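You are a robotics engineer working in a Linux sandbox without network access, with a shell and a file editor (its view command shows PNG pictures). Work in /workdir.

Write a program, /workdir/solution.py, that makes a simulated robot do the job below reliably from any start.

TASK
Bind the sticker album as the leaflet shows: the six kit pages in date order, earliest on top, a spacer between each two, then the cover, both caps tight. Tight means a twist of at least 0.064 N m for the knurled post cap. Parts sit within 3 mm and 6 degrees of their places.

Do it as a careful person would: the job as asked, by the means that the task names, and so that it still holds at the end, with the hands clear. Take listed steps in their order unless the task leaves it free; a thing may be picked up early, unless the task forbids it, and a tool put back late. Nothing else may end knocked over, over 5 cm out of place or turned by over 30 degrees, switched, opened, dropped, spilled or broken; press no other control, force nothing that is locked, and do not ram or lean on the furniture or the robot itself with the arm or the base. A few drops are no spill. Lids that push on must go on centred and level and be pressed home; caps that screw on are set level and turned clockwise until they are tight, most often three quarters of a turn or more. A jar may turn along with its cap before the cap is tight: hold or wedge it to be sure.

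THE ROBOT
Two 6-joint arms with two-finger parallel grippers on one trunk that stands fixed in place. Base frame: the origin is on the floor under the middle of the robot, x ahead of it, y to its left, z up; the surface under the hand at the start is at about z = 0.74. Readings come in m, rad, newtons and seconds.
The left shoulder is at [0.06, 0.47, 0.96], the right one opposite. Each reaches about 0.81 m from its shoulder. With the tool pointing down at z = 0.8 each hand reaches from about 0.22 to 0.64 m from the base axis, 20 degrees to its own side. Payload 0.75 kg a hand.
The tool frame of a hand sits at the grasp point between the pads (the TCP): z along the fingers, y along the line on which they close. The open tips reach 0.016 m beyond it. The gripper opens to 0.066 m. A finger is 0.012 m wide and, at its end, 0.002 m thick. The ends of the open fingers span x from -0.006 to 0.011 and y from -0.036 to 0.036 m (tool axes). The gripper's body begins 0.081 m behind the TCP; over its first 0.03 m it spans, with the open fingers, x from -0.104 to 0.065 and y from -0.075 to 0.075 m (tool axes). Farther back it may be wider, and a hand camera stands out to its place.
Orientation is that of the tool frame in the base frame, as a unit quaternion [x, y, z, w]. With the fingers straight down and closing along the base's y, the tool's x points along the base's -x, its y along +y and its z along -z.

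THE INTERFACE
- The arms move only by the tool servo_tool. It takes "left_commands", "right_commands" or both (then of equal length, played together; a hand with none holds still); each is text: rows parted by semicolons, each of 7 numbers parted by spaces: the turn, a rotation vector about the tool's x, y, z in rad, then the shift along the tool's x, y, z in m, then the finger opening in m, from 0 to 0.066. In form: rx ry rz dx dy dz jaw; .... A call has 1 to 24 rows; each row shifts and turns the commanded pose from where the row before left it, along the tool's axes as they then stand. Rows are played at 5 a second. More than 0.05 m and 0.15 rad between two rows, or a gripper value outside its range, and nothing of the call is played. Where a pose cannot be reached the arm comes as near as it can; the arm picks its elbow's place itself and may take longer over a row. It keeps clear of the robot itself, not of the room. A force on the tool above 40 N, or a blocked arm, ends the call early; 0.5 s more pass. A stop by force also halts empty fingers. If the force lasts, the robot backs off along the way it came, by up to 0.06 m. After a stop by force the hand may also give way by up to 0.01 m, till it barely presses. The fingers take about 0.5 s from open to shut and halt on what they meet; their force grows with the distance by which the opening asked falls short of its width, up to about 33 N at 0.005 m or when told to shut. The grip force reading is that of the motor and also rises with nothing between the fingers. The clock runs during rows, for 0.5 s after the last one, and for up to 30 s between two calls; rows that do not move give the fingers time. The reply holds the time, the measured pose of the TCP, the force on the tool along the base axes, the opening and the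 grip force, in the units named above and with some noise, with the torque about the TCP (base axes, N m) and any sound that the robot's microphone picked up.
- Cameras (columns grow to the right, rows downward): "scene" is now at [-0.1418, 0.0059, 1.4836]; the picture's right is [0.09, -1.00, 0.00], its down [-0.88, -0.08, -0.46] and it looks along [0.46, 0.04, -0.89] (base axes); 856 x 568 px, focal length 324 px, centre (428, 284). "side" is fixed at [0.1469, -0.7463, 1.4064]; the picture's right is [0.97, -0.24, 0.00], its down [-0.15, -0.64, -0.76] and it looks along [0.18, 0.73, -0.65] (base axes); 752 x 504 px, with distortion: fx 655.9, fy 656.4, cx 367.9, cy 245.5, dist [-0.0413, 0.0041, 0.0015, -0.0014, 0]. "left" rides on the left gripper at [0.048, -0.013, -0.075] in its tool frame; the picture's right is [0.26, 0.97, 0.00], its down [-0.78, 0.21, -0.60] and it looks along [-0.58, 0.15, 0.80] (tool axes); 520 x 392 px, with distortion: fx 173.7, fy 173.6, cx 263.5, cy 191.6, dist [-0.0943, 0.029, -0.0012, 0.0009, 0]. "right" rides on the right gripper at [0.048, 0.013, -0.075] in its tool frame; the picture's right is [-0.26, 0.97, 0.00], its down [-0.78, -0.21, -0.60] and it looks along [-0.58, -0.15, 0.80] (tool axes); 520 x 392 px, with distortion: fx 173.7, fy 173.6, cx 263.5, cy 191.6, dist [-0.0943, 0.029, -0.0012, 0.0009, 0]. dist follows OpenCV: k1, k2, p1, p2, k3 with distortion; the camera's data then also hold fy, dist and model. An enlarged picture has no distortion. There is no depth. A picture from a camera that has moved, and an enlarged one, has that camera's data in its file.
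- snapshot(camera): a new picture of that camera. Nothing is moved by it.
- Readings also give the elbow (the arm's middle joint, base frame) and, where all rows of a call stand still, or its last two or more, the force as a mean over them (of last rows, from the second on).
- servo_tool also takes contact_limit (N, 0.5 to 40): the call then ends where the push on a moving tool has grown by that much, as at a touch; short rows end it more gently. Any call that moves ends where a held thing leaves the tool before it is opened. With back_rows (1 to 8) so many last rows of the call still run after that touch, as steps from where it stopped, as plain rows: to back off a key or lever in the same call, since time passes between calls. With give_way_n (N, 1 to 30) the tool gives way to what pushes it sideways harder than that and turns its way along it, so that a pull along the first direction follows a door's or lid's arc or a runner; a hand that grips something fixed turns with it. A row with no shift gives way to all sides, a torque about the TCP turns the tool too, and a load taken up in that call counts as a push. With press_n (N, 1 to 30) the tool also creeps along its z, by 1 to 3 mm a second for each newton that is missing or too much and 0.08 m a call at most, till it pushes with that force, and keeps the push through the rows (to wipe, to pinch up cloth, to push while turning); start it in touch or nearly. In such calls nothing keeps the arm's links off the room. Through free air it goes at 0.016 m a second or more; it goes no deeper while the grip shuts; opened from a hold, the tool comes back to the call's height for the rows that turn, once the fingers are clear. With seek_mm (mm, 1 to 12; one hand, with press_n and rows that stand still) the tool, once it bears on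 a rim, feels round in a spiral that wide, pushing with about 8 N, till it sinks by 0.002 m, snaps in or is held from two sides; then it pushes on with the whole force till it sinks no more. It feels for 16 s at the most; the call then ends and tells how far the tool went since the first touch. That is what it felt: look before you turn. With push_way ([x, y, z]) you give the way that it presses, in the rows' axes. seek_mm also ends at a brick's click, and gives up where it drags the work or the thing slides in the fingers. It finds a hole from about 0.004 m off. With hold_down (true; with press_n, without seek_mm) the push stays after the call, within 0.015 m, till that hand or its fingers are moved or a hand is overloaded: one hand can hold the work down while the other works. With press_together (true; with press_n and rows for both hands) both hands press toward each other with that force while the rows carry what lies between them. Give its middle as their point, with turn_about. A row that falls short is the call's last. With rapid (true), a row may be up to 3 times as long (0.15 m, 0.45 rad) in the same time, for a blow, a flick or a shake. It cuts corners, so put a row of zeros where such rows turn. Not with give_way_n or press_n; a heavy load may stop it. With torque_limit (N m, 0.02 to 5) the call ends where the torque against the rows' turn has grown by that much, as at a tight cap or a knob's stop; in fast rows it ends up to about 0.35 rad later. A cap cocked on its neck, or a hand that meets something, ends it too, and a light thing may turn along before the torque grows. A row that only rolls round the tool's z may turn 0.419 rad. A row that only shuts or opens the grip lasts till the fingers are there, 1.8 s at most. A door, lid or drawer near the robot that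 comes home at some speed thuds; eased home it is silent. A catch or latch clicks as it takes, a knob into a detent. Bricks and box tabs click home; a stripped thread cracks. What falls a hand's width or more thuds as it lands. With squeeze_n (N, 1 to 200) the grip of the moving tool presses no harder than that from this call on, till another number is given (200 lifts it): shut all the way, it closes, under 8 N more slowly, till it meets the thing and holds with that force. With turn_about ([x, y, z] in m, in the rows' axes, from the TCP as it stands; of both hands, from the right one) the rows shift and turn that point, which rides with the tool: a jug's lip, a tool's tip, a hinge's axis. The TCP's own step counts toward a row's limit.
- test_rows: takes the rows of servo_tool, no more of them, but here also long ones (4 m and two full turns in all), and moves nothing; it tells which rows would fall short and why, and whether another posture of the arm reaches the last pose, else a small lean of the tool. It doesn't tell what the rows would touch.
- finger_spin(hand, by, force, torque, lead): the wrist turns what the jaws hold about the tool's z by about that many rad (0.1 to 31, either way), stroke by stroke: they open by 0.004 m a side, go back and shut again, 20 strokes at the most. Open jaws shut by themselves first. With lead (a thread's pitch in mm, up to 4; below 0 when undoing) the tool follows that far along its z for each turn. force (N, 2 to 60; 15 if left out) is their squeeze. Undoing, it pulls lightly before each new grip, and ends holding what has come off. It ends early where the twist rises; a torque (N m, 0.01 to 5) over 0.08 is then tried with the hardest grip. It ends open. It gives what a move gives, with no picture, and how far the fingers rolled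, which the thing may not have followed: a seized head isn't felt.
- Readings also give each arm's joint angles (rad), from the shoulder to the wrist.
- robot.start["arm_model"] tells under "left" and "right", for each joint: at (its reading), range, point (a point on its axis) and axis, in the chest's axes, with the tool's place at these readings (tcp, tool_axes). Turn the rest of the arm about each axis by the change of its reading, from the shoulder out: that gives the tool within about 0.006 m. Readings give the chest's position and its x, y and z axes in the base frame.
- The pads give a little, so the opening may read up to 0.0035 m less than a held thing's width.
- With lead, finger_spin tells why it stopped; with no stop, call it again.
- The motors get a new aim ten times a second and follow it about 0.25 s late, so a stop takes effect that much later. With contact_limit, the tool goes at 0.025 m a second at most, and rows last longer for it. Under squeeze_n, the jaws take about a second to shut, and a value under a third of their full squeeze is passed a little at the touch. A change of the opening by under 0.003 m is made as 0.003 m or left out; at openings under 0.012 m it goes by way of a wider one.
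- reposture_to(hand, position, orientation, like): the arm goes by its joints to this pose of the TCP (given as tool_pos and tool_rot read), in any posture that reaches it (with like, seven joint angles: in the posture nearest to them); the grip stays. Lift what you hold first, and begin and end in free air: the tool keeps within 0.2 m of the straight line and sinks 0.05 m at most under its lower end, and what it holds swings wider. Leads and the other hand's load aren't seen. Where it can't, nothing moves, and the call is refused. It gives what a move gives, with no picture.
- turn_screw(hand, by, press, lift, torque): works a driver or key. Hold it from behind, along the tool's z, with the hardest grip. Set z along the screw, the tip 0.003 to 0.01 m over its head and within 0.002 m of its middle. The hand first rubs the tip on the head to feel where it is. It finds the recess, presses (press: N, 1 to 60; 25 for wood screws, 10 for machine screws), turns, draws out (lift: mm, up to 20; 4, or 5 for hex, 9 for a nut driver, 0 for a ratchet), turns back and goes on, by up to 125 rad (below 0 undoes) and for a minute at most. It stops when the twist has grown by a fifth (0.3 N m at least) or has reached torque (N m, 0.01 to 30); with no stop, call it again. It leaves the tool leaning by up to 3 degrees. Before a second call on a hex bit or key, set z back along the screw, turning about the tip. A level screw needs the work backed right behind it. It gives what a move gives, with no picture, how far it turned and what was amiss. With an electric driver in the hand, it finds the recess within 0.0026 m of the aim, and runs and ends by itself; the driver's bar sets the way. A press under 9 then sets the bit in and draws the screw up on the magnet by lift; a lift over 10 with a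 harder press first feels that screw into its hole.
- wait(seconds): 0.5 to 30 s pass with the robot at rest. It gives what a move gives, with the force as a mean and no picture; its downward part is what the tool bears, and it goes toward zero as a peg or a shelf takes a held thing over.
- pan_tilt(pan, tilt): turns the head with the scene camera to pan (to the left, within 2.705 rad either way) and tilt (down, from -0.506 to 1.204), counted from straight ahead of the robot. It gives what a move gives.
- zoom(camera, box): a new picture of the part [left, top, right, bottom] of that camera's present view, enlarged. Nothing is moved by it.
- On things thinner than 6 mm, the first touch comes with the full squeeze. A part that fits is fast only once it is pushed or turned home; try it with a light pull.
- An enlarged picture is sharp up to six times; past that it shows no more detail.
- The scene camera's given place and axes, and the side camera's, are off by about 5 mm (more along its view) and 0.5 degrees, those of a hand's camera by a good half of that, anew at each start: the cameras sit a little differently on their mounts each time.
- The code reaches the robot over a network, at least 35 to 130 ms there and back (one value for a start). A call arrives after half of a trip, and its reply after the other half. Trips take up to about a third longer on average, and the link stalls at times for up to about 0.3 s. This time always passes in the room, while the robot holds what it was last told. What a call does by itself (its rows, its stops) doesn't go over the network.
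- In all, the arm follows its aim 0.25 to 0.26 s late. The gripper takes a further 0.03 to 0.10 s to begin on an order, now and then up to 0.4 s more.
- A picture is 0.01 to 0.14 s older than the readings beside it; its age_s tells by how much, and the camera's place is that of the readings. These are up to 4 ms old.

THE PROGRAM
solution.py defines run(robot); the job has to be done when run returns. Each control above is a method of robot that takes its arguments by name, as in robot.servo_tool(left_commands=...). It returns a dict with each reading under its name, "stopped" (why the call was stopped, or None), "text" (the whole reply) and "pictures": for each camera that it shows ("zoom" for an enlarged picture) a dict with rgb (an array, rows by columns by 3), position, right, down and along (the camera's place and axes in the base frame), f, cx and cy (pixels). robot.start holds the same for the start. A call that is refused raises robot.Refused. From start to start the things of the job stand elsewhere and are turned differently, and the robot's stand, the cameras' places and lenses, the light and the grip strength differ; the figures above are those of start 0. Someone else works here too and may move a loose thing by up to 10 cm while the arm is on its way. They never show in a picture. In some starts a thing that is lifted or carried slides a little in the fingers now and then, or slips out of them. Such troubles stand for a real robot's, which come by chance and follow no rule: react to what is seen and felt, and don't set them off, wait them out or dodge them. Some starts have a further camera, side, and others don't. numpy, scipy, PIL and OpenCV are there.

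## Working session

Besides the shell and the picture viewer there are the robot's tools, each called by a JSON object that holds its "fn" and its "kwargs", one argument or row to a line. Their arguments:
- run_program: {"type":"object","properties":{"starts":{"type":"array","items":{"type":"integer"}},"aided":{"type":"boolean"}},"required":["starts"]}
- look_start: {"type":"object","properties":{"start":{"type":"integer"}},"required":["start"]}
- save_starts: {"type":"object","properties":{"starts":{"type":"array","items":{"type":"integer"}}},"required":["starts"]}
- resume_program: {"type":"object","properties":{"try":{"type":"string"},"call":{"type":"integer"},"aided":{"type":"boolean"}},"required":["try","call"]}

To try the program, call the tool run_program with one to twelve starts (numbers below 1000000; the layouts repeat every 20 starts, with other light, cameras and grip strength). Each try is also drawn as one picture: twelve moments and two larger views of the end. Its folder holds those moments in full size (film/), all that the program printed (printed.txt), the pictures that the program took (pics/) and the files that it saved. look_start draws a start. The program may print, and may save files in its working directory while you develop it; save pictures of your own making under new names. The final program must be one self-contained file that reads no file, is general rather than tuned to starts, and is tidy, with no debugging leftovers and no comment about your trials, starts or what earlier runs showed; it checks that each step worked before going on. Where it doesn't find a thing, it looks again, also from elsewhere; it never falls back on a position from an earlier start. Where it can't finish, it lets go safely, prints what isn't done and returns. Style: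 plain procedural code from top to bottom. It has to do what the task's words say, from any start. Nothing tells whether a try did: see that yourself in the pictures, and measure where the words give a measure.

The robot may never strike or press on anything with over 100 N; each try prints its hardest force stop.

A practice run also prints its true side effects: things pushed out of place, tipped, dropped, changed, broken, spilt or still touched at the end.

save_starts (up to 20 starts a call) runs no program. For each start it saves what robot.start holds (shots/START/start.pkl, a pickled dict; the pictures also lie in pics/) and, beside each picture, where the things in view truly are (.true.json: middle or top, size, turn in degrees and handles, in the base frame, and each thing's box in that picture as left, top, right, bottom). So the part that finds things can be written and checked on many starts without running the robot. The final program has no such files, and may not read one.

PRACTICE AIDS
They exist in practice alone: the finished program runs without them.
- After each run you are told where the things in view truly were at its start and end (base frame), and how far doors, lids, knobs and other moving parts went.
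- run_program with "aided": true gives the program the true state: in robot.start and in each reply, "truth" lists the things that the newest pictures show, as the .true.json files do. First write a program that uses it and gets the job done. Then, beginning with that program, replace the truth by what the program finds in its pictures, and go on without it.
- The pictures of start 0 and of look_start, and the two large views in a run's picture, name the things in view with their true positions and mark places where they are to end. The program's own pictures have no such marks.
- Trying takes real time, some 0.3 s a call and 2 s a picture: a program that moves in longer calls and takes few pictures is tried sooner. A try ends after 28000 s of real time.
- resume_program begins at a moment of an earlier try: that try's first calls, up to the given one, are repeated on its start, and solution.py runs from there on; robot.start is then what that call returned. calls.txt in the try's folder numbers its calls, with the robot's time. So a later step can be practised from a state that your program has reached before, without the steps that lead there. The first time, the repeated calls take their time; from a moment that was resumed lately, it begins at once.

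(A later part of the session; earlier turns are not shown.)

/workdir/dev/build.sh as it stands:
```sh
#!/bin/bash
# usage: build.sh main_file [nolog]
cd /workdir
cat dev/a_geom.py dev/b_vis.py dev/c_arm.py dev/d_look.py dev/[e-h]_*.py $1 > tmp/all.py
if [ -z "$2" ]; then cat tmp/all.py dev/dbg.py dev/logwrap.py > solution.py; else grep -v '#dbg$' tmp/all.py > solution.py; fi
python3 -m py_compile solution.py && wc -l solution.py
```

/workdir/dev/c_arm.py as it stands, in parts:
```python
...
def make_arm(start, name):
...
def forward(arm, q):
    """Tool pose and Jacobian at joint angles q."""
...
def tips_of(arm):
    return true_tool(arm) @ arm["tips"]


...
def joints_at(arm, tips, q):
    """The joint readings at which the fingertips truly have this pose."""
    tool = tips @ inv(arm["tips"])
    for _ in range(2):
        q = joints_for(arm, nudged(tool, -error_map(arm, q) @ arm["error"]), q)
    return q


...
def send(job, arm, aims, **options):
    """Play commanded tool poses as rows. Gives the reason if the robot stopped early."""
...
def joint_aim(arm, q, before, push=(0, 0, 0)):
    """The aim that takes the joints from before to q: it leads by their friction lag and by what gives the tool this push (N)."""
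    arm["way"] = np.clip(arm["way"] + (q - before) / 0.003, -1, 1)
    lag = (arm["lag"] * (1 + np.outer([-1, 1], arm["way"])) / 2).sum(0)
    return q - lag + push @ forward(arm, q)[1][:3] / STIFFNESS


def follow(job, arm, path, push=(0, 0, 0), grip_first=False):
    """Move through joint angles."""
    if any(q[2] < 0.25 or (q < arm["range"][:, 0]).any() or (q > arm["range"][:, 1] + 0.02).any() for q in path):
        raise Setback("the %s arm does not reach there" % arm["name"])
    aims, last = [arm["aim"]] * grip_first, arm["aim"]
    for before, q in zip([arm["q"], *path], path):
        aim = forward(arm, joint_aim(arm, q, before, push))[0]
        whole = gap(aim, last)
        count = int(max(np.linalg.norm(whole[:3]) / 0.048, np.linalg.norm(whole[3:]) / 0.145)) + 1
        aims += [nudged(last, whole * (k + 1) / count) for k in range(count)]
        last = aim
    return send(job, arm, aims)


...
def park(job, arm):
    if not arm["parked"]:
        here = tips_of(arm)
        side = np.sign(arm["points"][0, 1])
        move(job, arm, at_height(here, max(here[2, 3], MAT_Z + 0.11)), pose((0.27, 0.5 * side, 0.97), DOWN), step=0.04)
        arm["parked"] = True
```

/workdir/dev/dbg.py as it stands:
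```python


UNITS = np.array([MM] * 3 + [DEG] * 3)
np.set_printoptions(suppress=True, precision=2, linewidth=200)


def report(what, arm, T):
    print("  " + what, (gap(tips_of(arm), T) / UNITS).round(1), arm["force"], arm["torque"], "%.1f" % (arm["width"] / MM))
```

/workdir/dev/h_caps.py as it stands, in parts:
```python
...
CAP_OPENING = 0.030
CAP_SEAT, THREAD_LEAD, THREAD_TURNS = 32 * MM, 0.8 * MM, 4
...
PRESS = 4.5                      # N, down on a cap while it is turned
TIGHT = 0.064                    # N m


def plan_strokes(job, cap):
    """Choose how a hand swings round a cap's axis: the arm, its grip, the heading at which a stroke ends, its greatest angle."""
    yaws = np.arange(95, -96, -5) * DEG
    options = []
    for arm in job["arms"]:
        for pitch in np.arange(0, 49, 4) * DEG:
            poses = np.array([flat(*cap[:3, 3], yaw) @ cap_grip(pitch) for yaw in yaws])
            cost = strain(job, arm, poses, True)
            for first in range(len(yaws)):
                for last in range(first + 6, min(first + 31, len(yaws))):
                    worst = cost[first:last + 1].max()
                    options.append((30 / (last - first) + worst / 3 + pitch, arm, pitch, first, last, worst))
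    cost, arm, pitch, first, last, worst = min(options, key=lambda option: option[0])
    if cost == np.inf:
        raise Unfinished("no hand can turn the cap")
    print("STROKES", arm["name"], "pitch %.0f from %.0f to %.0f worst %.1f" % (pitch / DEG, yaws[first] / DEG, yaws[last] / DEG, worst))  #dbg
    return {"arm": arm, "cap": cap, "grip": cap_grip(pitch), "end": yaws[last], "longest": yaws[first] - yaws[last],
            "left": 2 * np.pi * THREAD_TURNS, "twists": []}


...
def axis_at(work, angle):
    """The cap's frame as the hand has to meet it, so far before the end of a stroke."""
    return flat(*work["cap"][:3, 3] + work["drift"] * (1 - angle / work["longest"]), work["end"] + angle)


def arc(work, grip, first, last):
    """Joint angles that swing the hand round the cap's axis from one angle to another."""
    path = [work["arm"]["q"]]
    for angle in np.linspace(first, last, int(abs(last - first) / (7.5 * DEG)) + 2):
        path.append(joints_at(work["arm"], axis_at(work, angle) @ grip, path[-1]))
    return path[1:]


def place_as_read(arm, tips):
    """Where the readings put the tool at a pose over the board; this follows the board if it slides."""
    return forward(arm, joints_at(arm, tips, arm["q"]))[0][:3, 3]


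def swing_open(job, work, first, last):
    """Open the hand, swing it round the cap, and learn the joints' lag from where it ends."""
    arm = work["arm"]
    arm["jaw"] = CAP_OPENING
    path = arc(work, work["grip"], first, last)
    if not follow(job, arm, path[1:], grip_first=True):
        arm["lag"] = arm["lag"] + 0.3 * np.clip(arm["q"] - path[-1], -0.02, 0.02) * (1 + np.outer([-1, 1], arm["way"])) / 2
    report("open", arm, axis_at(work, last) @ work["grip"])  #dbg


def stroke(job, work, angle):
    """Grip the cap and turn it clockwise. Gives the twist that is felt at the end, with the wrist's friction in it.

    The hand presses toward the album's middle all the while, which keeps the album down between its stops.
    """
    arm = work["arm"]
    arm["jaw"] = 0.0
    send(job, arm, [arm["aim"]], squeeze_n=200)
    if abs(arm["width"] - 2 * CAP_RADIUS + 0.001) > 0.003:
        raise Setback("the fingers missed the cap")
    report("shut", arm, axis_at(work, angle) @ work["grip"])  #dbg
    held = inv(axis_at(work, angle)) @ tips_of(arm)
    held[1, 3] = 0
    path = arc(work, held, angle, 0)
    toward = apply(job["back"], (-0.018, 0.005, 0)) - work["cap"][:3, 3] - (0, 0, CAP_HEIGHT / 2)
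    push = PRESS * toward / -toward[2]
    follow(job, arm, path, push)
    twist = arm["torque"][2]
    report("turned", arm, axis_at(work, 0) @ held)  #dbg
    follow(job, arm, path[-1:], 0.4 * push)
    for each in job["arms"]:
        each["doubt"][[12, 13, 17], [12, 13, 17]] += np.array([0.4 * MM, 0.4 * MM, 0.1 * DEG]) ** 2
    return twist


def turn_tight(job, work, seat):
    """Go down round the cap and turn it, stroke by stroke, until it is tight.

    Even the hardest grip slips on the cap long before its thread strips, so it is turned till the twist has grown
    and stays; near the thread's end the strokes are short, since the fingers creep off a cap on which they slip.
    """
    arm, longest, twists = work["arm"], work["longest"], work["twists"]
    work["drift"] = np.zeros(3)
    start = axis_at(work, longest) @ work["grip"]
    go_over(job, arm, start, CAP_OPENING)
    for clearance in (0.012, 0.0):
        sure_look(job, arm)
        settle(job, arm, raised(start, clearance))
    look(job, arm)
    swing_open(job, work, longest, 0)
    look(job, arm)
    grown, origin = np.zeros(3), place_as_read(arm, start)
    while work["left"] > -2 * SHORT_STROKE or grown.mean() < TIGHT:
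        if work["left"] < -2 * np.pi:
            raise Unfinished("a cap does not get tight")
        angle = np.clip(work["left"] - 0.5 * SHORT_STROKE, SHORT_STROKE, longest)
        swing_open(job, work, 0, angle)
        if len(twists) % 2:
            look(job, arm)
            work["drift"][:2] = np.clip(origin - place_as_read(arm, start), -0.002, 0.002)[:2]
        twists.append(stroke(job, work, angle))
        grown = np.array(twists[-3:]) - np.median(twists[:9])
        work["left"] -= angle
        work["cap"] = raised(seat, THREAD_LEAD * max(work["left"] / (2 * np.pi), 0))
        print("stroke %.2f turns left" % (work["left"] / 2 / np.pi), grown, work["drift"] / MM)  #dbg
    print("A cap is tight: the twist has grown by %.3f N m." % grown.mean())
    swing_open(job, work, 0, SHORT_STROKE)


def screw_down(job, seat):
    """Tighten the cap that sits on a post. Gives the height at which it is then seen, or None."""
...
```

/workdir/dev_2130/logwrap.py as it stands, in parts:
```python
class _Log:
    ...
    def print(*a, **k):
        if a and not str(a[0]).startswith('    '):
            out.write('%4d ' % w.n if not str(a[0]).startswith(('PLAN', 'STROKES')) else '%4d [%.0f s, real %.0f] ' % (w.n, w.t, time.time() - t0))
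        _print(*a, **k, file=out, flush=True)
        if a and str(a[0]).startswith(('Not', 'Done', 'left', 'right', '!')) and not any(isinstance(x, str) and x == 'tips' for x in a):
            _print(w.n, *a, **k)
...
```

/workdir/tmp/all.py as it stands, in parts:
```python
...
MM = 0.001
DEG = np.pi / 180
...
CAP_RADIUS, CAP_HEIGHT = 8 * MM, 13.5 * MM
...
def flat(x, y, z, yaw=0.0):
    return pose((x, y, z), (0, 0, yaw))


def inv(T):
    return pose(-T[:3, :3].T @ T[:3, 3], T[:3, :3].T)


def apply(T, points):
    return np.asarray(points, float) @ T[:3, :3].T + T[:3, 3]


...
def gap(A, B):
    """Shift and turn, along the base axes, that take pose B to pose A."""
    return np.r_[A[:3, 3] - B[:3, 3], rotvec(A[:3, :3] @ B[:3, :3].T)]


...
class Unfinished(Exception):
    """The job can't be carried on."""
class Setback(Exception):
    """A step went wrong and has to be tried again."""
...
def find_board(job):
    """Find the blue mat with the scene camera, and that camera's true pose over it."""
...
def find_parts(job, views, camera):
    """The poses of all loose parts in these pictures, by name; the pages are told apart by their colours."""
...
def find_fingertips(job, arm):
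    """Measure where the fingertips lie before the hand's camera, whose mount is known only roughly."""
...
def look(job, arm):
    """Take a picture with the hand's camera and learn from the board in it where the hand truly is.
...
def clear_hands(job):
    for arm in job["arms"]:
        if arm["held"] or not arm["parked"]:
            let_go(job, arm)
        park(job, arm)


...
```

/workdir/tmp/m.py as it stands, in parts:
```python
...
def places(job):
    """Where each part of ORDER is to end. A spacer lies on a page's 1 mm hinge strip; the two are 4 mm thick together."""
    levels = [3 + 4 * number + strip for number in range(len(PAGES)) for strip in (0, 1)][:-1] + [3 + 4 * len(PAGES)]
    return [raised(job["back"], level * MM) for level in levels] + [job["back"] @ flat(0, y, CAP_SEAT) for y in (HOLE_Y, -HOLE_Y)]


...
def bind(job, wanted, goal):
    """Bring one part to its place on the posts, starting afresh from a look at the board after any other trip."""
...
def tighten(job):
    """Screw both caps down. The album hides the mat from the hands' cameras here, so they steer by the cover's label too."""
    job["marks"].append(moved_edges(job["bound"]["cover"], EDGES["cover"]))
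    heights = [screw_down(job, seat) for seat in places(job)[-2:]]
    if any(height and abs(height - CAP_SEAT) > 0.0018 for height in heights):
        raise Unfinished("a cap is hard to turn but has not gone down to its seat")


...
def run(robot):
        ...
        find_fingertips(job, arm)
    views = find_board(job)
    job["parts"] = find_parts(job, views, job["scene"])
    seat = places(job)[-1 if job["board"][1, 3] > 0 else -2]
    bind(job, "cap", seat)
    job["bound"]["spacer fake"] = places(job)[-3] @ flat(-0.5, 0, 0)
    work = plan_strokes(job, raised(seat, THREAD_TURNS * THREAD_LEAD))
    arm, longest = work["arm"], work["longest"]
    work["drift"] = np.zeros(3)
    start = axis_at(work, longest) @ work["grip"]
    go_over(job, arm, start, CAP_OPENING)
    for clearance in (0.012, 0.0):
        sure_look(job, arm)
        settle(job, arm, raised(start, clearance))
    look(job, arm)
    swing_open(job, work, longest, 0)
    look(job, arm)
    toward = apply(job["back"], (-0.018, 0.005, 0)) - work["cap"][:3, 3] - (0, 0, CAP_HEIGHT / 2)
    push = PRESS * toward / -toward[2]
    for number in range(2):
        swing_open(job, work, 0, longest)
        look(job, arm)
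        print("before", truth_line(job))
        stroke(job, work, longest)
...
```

```bash
cd /workdir; cp -r dev dev_0100; python3 - <<'EOF'
p='dev/c_arm.py'; s=open(p).read()
s=s.replace('''def follow(job, arm, path, push=(0, 0, 0), grip_first=False):
    """Move through joint angles."""''','''def follow(job, arm, path, push=(0, 0, 0), trim=(0, 0), grip_first=False):
    """Move through joint angles, with the aim shifted sideways by trim."""''')
s=s.replace('''        aim = forward(arm, joint_aim(arm, q, before, push))[0]
''','''        aim = flat(*trim, 0) @ forward(arm, joint_aim(arm, q, before, push))[0]
''')
open(p,'w').write(s)

p='dev/h_caps.py'; s=open(p).read()
s=s.replace('''TIGHT = 0.064                    # N m
''','''TIGHT = 0.064                    # N m
PLAY = 1.4 * MM                  # how far a cap goes along with the hand before the board slides or the album tips
FREE_LAG = np.outer([1, 0], [0, 0.012, 0, 0, 0, 0])      # a rising shoulder trails by this more unless the hand bears on something
''')
s=s.replace('''            "left": 2 * np.pi * THREAD_TURNS, "twists": []}''','''            "left": 2 * np.pi * THREAD_TURNS, "twists": [], "trims": np.zeros((2, 2))}''')
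s=s.replace('''    return flat(*work["cap"][:3, 3] + work["drift"] * (1 - angle / work["longest"]), work["end"] + angle)''','''    return flat(*work["cap"][:3, 3], work["end"] + angle)''')
old=s[s.index('def swing_open'):s.index('def turn_tight')]
new='''def swing_open(job, work, first, last):
    """Open the hand, swing it round the cap, and learn the joints' lag from where it ends."""
    arm, lag = work["arm"], work["arm"]["lag"]
    arm["jaw"], arm["lag"] = CAP_OPENING, lag + FREE_LAG
    path = arc(work, work["grip"], first, last)
    try:
        if not follow(job, arm, path[1:], grip_first=True):
            lag = lag + 0.3 * np.clip(arm["q"] - path[-1], -0.02, 0.02) * (1 + np.outer([-1, 1], arm["way"])) / 2
    finally:
        arm["lag"] = lag
    report("open", arm, axis_at(work, last) @ work["grip"], job)  #dbg


def stroke(job, work, angle, slid):
    """Grip the cap and turn it clockwise. Gives the twist that is felt at the end, with the wrist's friction in it.

    The hand presses toward the album's middle all the while, which keeps the album down between its stops. It strays
    differently before and after the shoulder turns back, so each of these legs learns its own trim against dragging the board.
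    """
    arm = work["arm"]
    arm["jaw"] = 0.0
    send(job, arm, [arm["aim"]], squeeze_n=200)
    if abs(arm["width"] - 2 * CAP_RADIUS + 0.001) > 0.003:
        raise Setback("the fingers missed the cap")
    report("shut", arm, axis_at(work, angle) @ work["grip"], job)  #dbg
    held = inv(axis_at(work, angle)) @ tips_of(arm)
    held[1, 3] = 0
    path = arc(work, held, angle, 0)
    toward = apply(job["back"], (-0.018, 0.005, 0)) - work["cap"][:3, 3] - (0, 0, CAP_HEIGHT / 2)
    push = PRESS * toward / -toward[2]
    top = int(np.argmin([q[1] for q in path]))
    for leg, trim in zip((path[:top + 1], path[top + 1:]) if top else ([], path), work["trims"]):
        if leg:
            follow(job, arm, leg, push, trim)
            stray = ((arm["read"] - forward(arm, leg[-1])[0]) @ arm["tips"])[:2, 3] + np.clip(0.3 * slid, -0.7 * PLAY, 0.7 * PLAY)
            trim[:] = np.clip(trim - 0.8 * stray * (1 - PLAY / max(np.linalg.norm(stray), PLAY)), -0.005, 0.005)
            report("leg %d stray %s trim %s" % (len(leg), (stray / MM).round(1), (trim / MM).round(1)), arm, forward(arm, leg[-1])[0] @ inv(arm["read"]) @ tips_of(arm), job)  #dbg
    twist = arm["torque"][2]
    follow(job, arm, path[-1:], 0.4 * push, 0.4 * work["trims"][int(top < len(path) - 1)])
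    report("eased", arm, axis_at(work, 0) @ held, job)  #dbg
    for each in job["arms"]:
        each["doubt"][[12, 13, 17], [12, 13, 17]] += np.array([0.4 * MM, 0.4 * MM, 0.1 * DEG]) ** 2
    return twist


'''
s=s.replace(old,new)
s=s.replace('''    work["drift"] = np.zeros(3)
''','')
s=s.replace('''    grown, origin = np.zeros(3), place_as_read(arm, start)
''','''    grown, origin = np.zeros(3), place_as_read(arm, start)
''')
s=s.replace('''            look(job, arm)
            work["drift"][:2] = np.clip(origin - place_as_read(arm, start), -0.002, 0.002)[:2]
        twists.append(stroke(job, work, angle))
''','''            look(job, arm)
        twists.append(stroke(job, work, angle, place_as_read(arm, start) - origin))
''')
s=s.replace('''grown, work["drift"] / MM)  #dbg''','''grown, (place_as_read(arm, start) - origin) / MM)  #dbg''')
s=s.replace('''joints_at(arm, tips, arm["q"]))[0][:3, 3]''','''joints_at(arm, tips, arm["q"]))[0][:2, 3]''')
open(p,'w').write(s)

p='dev/main.py'; s=open(p).read()
s=s.replace('''    """Screw both caps down. The album hides the mat from the hands' cameras here, so they steer by the cover's label too."""''','''    """Screw both caps down, first the one nearer to a shoulder, since the fingers may have to lean over it for the other.

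    The album hides the mat from the hands' cameras here, so they steer by the cover's label too.
    """''')
s=s.replace('for seat in places(job)[-2:]]','for seat in sorted(places(job)[-2:], key=lambda seat: -abs(seat[1, 3]))]')
open(p,'w').write(s)

p='dev/dbg.py'; s=open(p).read()
s=s[:s.index('def report')]+'''def report(what, arm, T, job):
    out = ""
    for x in getattr(job["robot"], "truth", None) or []:
        if "board" in x["name"] or "back" in x["name"]:
            out += " %s %s y%d t%d" % (x["name"].split()[1][1], ",".join("%d" % round(v * 1000) for v in x["centre"]), x["yaw"], x["tilt"])
    print("  " + what, (gap(tips_of(arm), T) / UNITS).round(1), arm["force"].round(), "%.2f" % arm["torque"][2], out)
'''
open(p,'w').write(s)
EOF
cat > dev/exp18.py <<'EOF'


_stroke = stroke


def stroke(job, work, *args):
    if len(work["twists"]) >= 10:
        raise Unfinished("enough")
    return _stroke(job, work, *args)


def run(robot):
    job = {"robot": robot, "arms": [make_arm(robot.start, name) for name in ("left", "right")],
           "bound": {}, "parts": {}, "risers": [], "wide": {}}
    for arm in job["arms"]:
        park(job, arm)
        find_fingertips(job, arm)
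    views = find_board(job)
    job["parts"] = find_parts(job, views, job["scene"])
    seat = places(job)[-1 if job["board"][1, 3] > 0 else -2]
    bind(job, "cap", seat)
    job["bound"]["spacer fake"] = places(job)[-3] @ flat(-0.5, 0, 0)
    try:
        screw_down(job, seat)
    except Unfinished:
        pass
    clear_hands(job)
EOF
cat dev/main.py dev/exp18.py > tmp/m.py; dev/build.sh tmp/m.py; sed -n '/^def turn_tight/,/^def screw_down/p' dev/h_caps.py
```

```text
1701 solution.py
def turn_tight(job, work, seat):
    """Go down round the cap and turn it, stroke by stroke, until it is tight.

    Even the hardest grip slips on the cap long before its thread strips, so it is turned till the twist has grown
    and stays; near the thread's end the strokes are short, since the fingers creep off a cap on which they slip.
    """
    arm, longest, twists = work["arm"], work["longest"], work["twists"]
    start = axis_at(work, longest) @ work["grip"]
    go_over(job, arm, start, CAP_OPENING)
    for clearance in (0.012, 0.0):
        sure_look(job, arm)
        settle(job, arm, raised(start, clearance))
    look(job, arm)
    swing_open(job, work, longest, 0)
    look(job, arm)
    grown, origin = np.zeros(3), place_as_read(arm, start)
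    while work["left"] > -2 * SHORT_STROKE or grown.mean() < TIGHT:
        if work["left"] < -2 * np.pi:
            raise Unfinished("a cap does not get tight")
        angle = np.clip(work["left"] - 0.5 * SHORT_STROKE, SHORT_STROKE, longest)
        swing_open(job, work, 0, angle)
        if len(twists) % 2:
            look(job, arm)
        twists.append(stroke(job, work, angle, place_as_read(arm, start) - origin))
        grown = np.array(twists[-3:]) - np.median(twists[:9])
        work["left"] -= angle
        work["cap"] = raised(seat, THREAD_LEAD * max(work["left"] / (2 * np.pi), 0))
        print("stroke %.2f turns left" % (work["left"] / 2 / np.pi), grown, (place_as_read(arm, start) - origin) / MM)  #dbg
    print("A cap is tight: the twist has grown by %.3f N m." % grown.mean())
    swing_open(job, work, 0, SHORT_STROKE)


def screw_down(job, seat):
```

{"fn": "run_program", "kwargs": {
  "starts": [38,35],
  "aided": true
}}

```text
start 38: the program ran to its end; ended at 177 s after 160 calls; force stops 0; side effects: none; picture: runs/036_start38/film.png
truly, at the start (base frame, m): green winter kit page middle [0.541, 0.3, 0.759], turned -90.0 degrees; spacer strip middle [0.39, 0.38, 0.758], turned -90.0 degrees; purple moon kit page middle [0.541, -0.14, 0.759], turned -90.0 degrees; spacer strip middle [0.39, 0.29, 0.758], turned -90.0 degrees; orange pumpkin kit page middle [0.541, 0.124, 0.759], turned -90.0 degrees; spacer strip middle [0.39, 0.2, 0.758], turned -90.0 degrees; brown acorn kit page middle [0.541, 0.388, 0.759], turned -90.0 degrees; spacer strip middle [0.39, -0.13, 0.758], turned -90.0 degrees; blue school kit page middle [0.541, -0.228, 0.759], turned -90.0 degrees; spacer strip middle [0.39, -0.22, 0.758],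 turned -90.0 degrees; red apple kit page middle [0.541, 0.212, 0.759], turned -90.0 degrees; album front cover middle [0.547, -0.052, 0.757], turned -90.0 degrees; knurled post cap middle [0.385, 0.071, 0.756], turned 90.0 degrees; knurled post cap middle [0.385, 0.001, 0.756], turned 90.0 degrees; album board middle [0.49, 0.08, 0.748], turned -90.0 degrees; album back cover middle [0.54, 0.036, 0.769], turned -90.0 degrees
truly, at the end (base frame, m): green winter kit page middle [0.538, 0.302, 0.759], turned -90.0 degrees; spacer strip middle [0.387, 0.382, 0.758], turned -90.0 degrees; purple moon kit page middle [0.539, -0.138, 0.759], turned -90.0 degrees; spacer strip middle [0.387, 0.292, 0.758], turned -90.0 degrees; orange pumpkin kit page middle [0.539, 0.126, 0.759], turned -90.0 degrees; spacer strip middle [0.388, 0.202, 0.758], turned -90.0 degrees; brown acorn kit page middle [0.538, 0.39, 0.759], turned -90.0 degrees; spacer strip middle [0.388, -0.128, 0.758], turned -90.0 degrees; blue school kit page middle [0.539, -0.226, 0.759], turned -90.0 degrees; spacer strip middle [0.388, -0.218, 0.758], turned -90.0 degrees; red apple kit page middle [0.539, 0.214, 0.759], turned -90.0 degrees; album front cover middle [0.545, -0.05, 0.757], turned -90.0 degrees; knurled post cap middle [0.382, 0.073, 0.756], turned 90.0 degrees; knurled post cap middle [0.616, 0.02, 0.79], turned -36.0 degrees

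start 35: the program ran to its end; ended at 174 s after 136 calls; force stops 0; side effects: none; picture: runs/036_start35/film.png
truly, at the start (base frame, m): green winter kit page middle [0.541, 0.15, 0.759], turned -90.0 degrees; spacer strip middle [0.39, 0.23, 0.758], turned -90.0 degrees; purple moon kit page middle [0.541, -0.29, 0.759], turned -90.0 degrees; spacer strip middle [0.39, 0.14, 0.758], turned -90.0 degrees; orange pumpkin kit page middle [0.541, -0.026, 0.759], turned -90.0 degrees; spacer strip middle [0.39, 0.05, 0.758], turned -90.0 degrees; brown acorn kit page middle [0.541, 0.238, 0.759], turned -90.0 degrees; spacer strip middle [0.39, -0.28, 0.758], turned -90.0 degrees; blue school kit page middle [0.541, -0.378, 0.759], turned -90.0 degrees; spacer strip middle [0.39, -0.37, 0.758], turned -90.0 degrees; red apple kit page middle [0.541, 0.062, 0.759], turned -90.0 degrees; album front cover middle [0.547, -0.202, 0.757], turned -90.0 degrees; knurled post cap middle [0.399, -0.094, 0.756], turned -103.0 degrees; knurled post cap middle [0.385, -0.149, 0.756], turned 90.0 degrees; album board middle [0.49, -0.07, 0.748], turned -90.0 degrees; album back cover middle [0.54, -0.114, 0.769], turned -90.0 degrees
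truly, at the end (base frame, m): green winter kit page middle [0.54, 0.149, 0.759], turned -90.0 degrees; spacer strip middle [0.389, 0.229, 0.758], turned -90.0 degrees; purple moon kit page middle [0.539, -0.291, 0.759], turned -90.0 degrees; spacer strip middle [0.389, 0.139, 0.758], turned -90.0 degrees; orange pumpkin kit page middle [0.539, -0.027, 0.759], turned -90.0 degrees; spacer strip middle [0.388, 0.049, 0.758], turned -90.0 degrees; brown acorn kit page middle [0.54, 0.237, 0.759], turned -90.0 degrees; spacer strip middle [0.388, -0.28, 0.758], turned -90.0 degrees; blue school kit page middle [0.539, -0.379, 0.759], turned -90.0 degrees; spacer strip middle [0.388, -0.37, 0.758], turned -90.0 degrees; red apple kit page middle [0.539, 0.061, 0.759], turned -90.0 degrees; album front cover middle [0.545, -0.203, 0.757], turned -90.0 degrees; knurled post cap middle [0.617, -0.096, 0.789], turned -163.0 degrees; knurled post cap middle [0.383, -0.149, 0.756], turned 90.0 degrees
```

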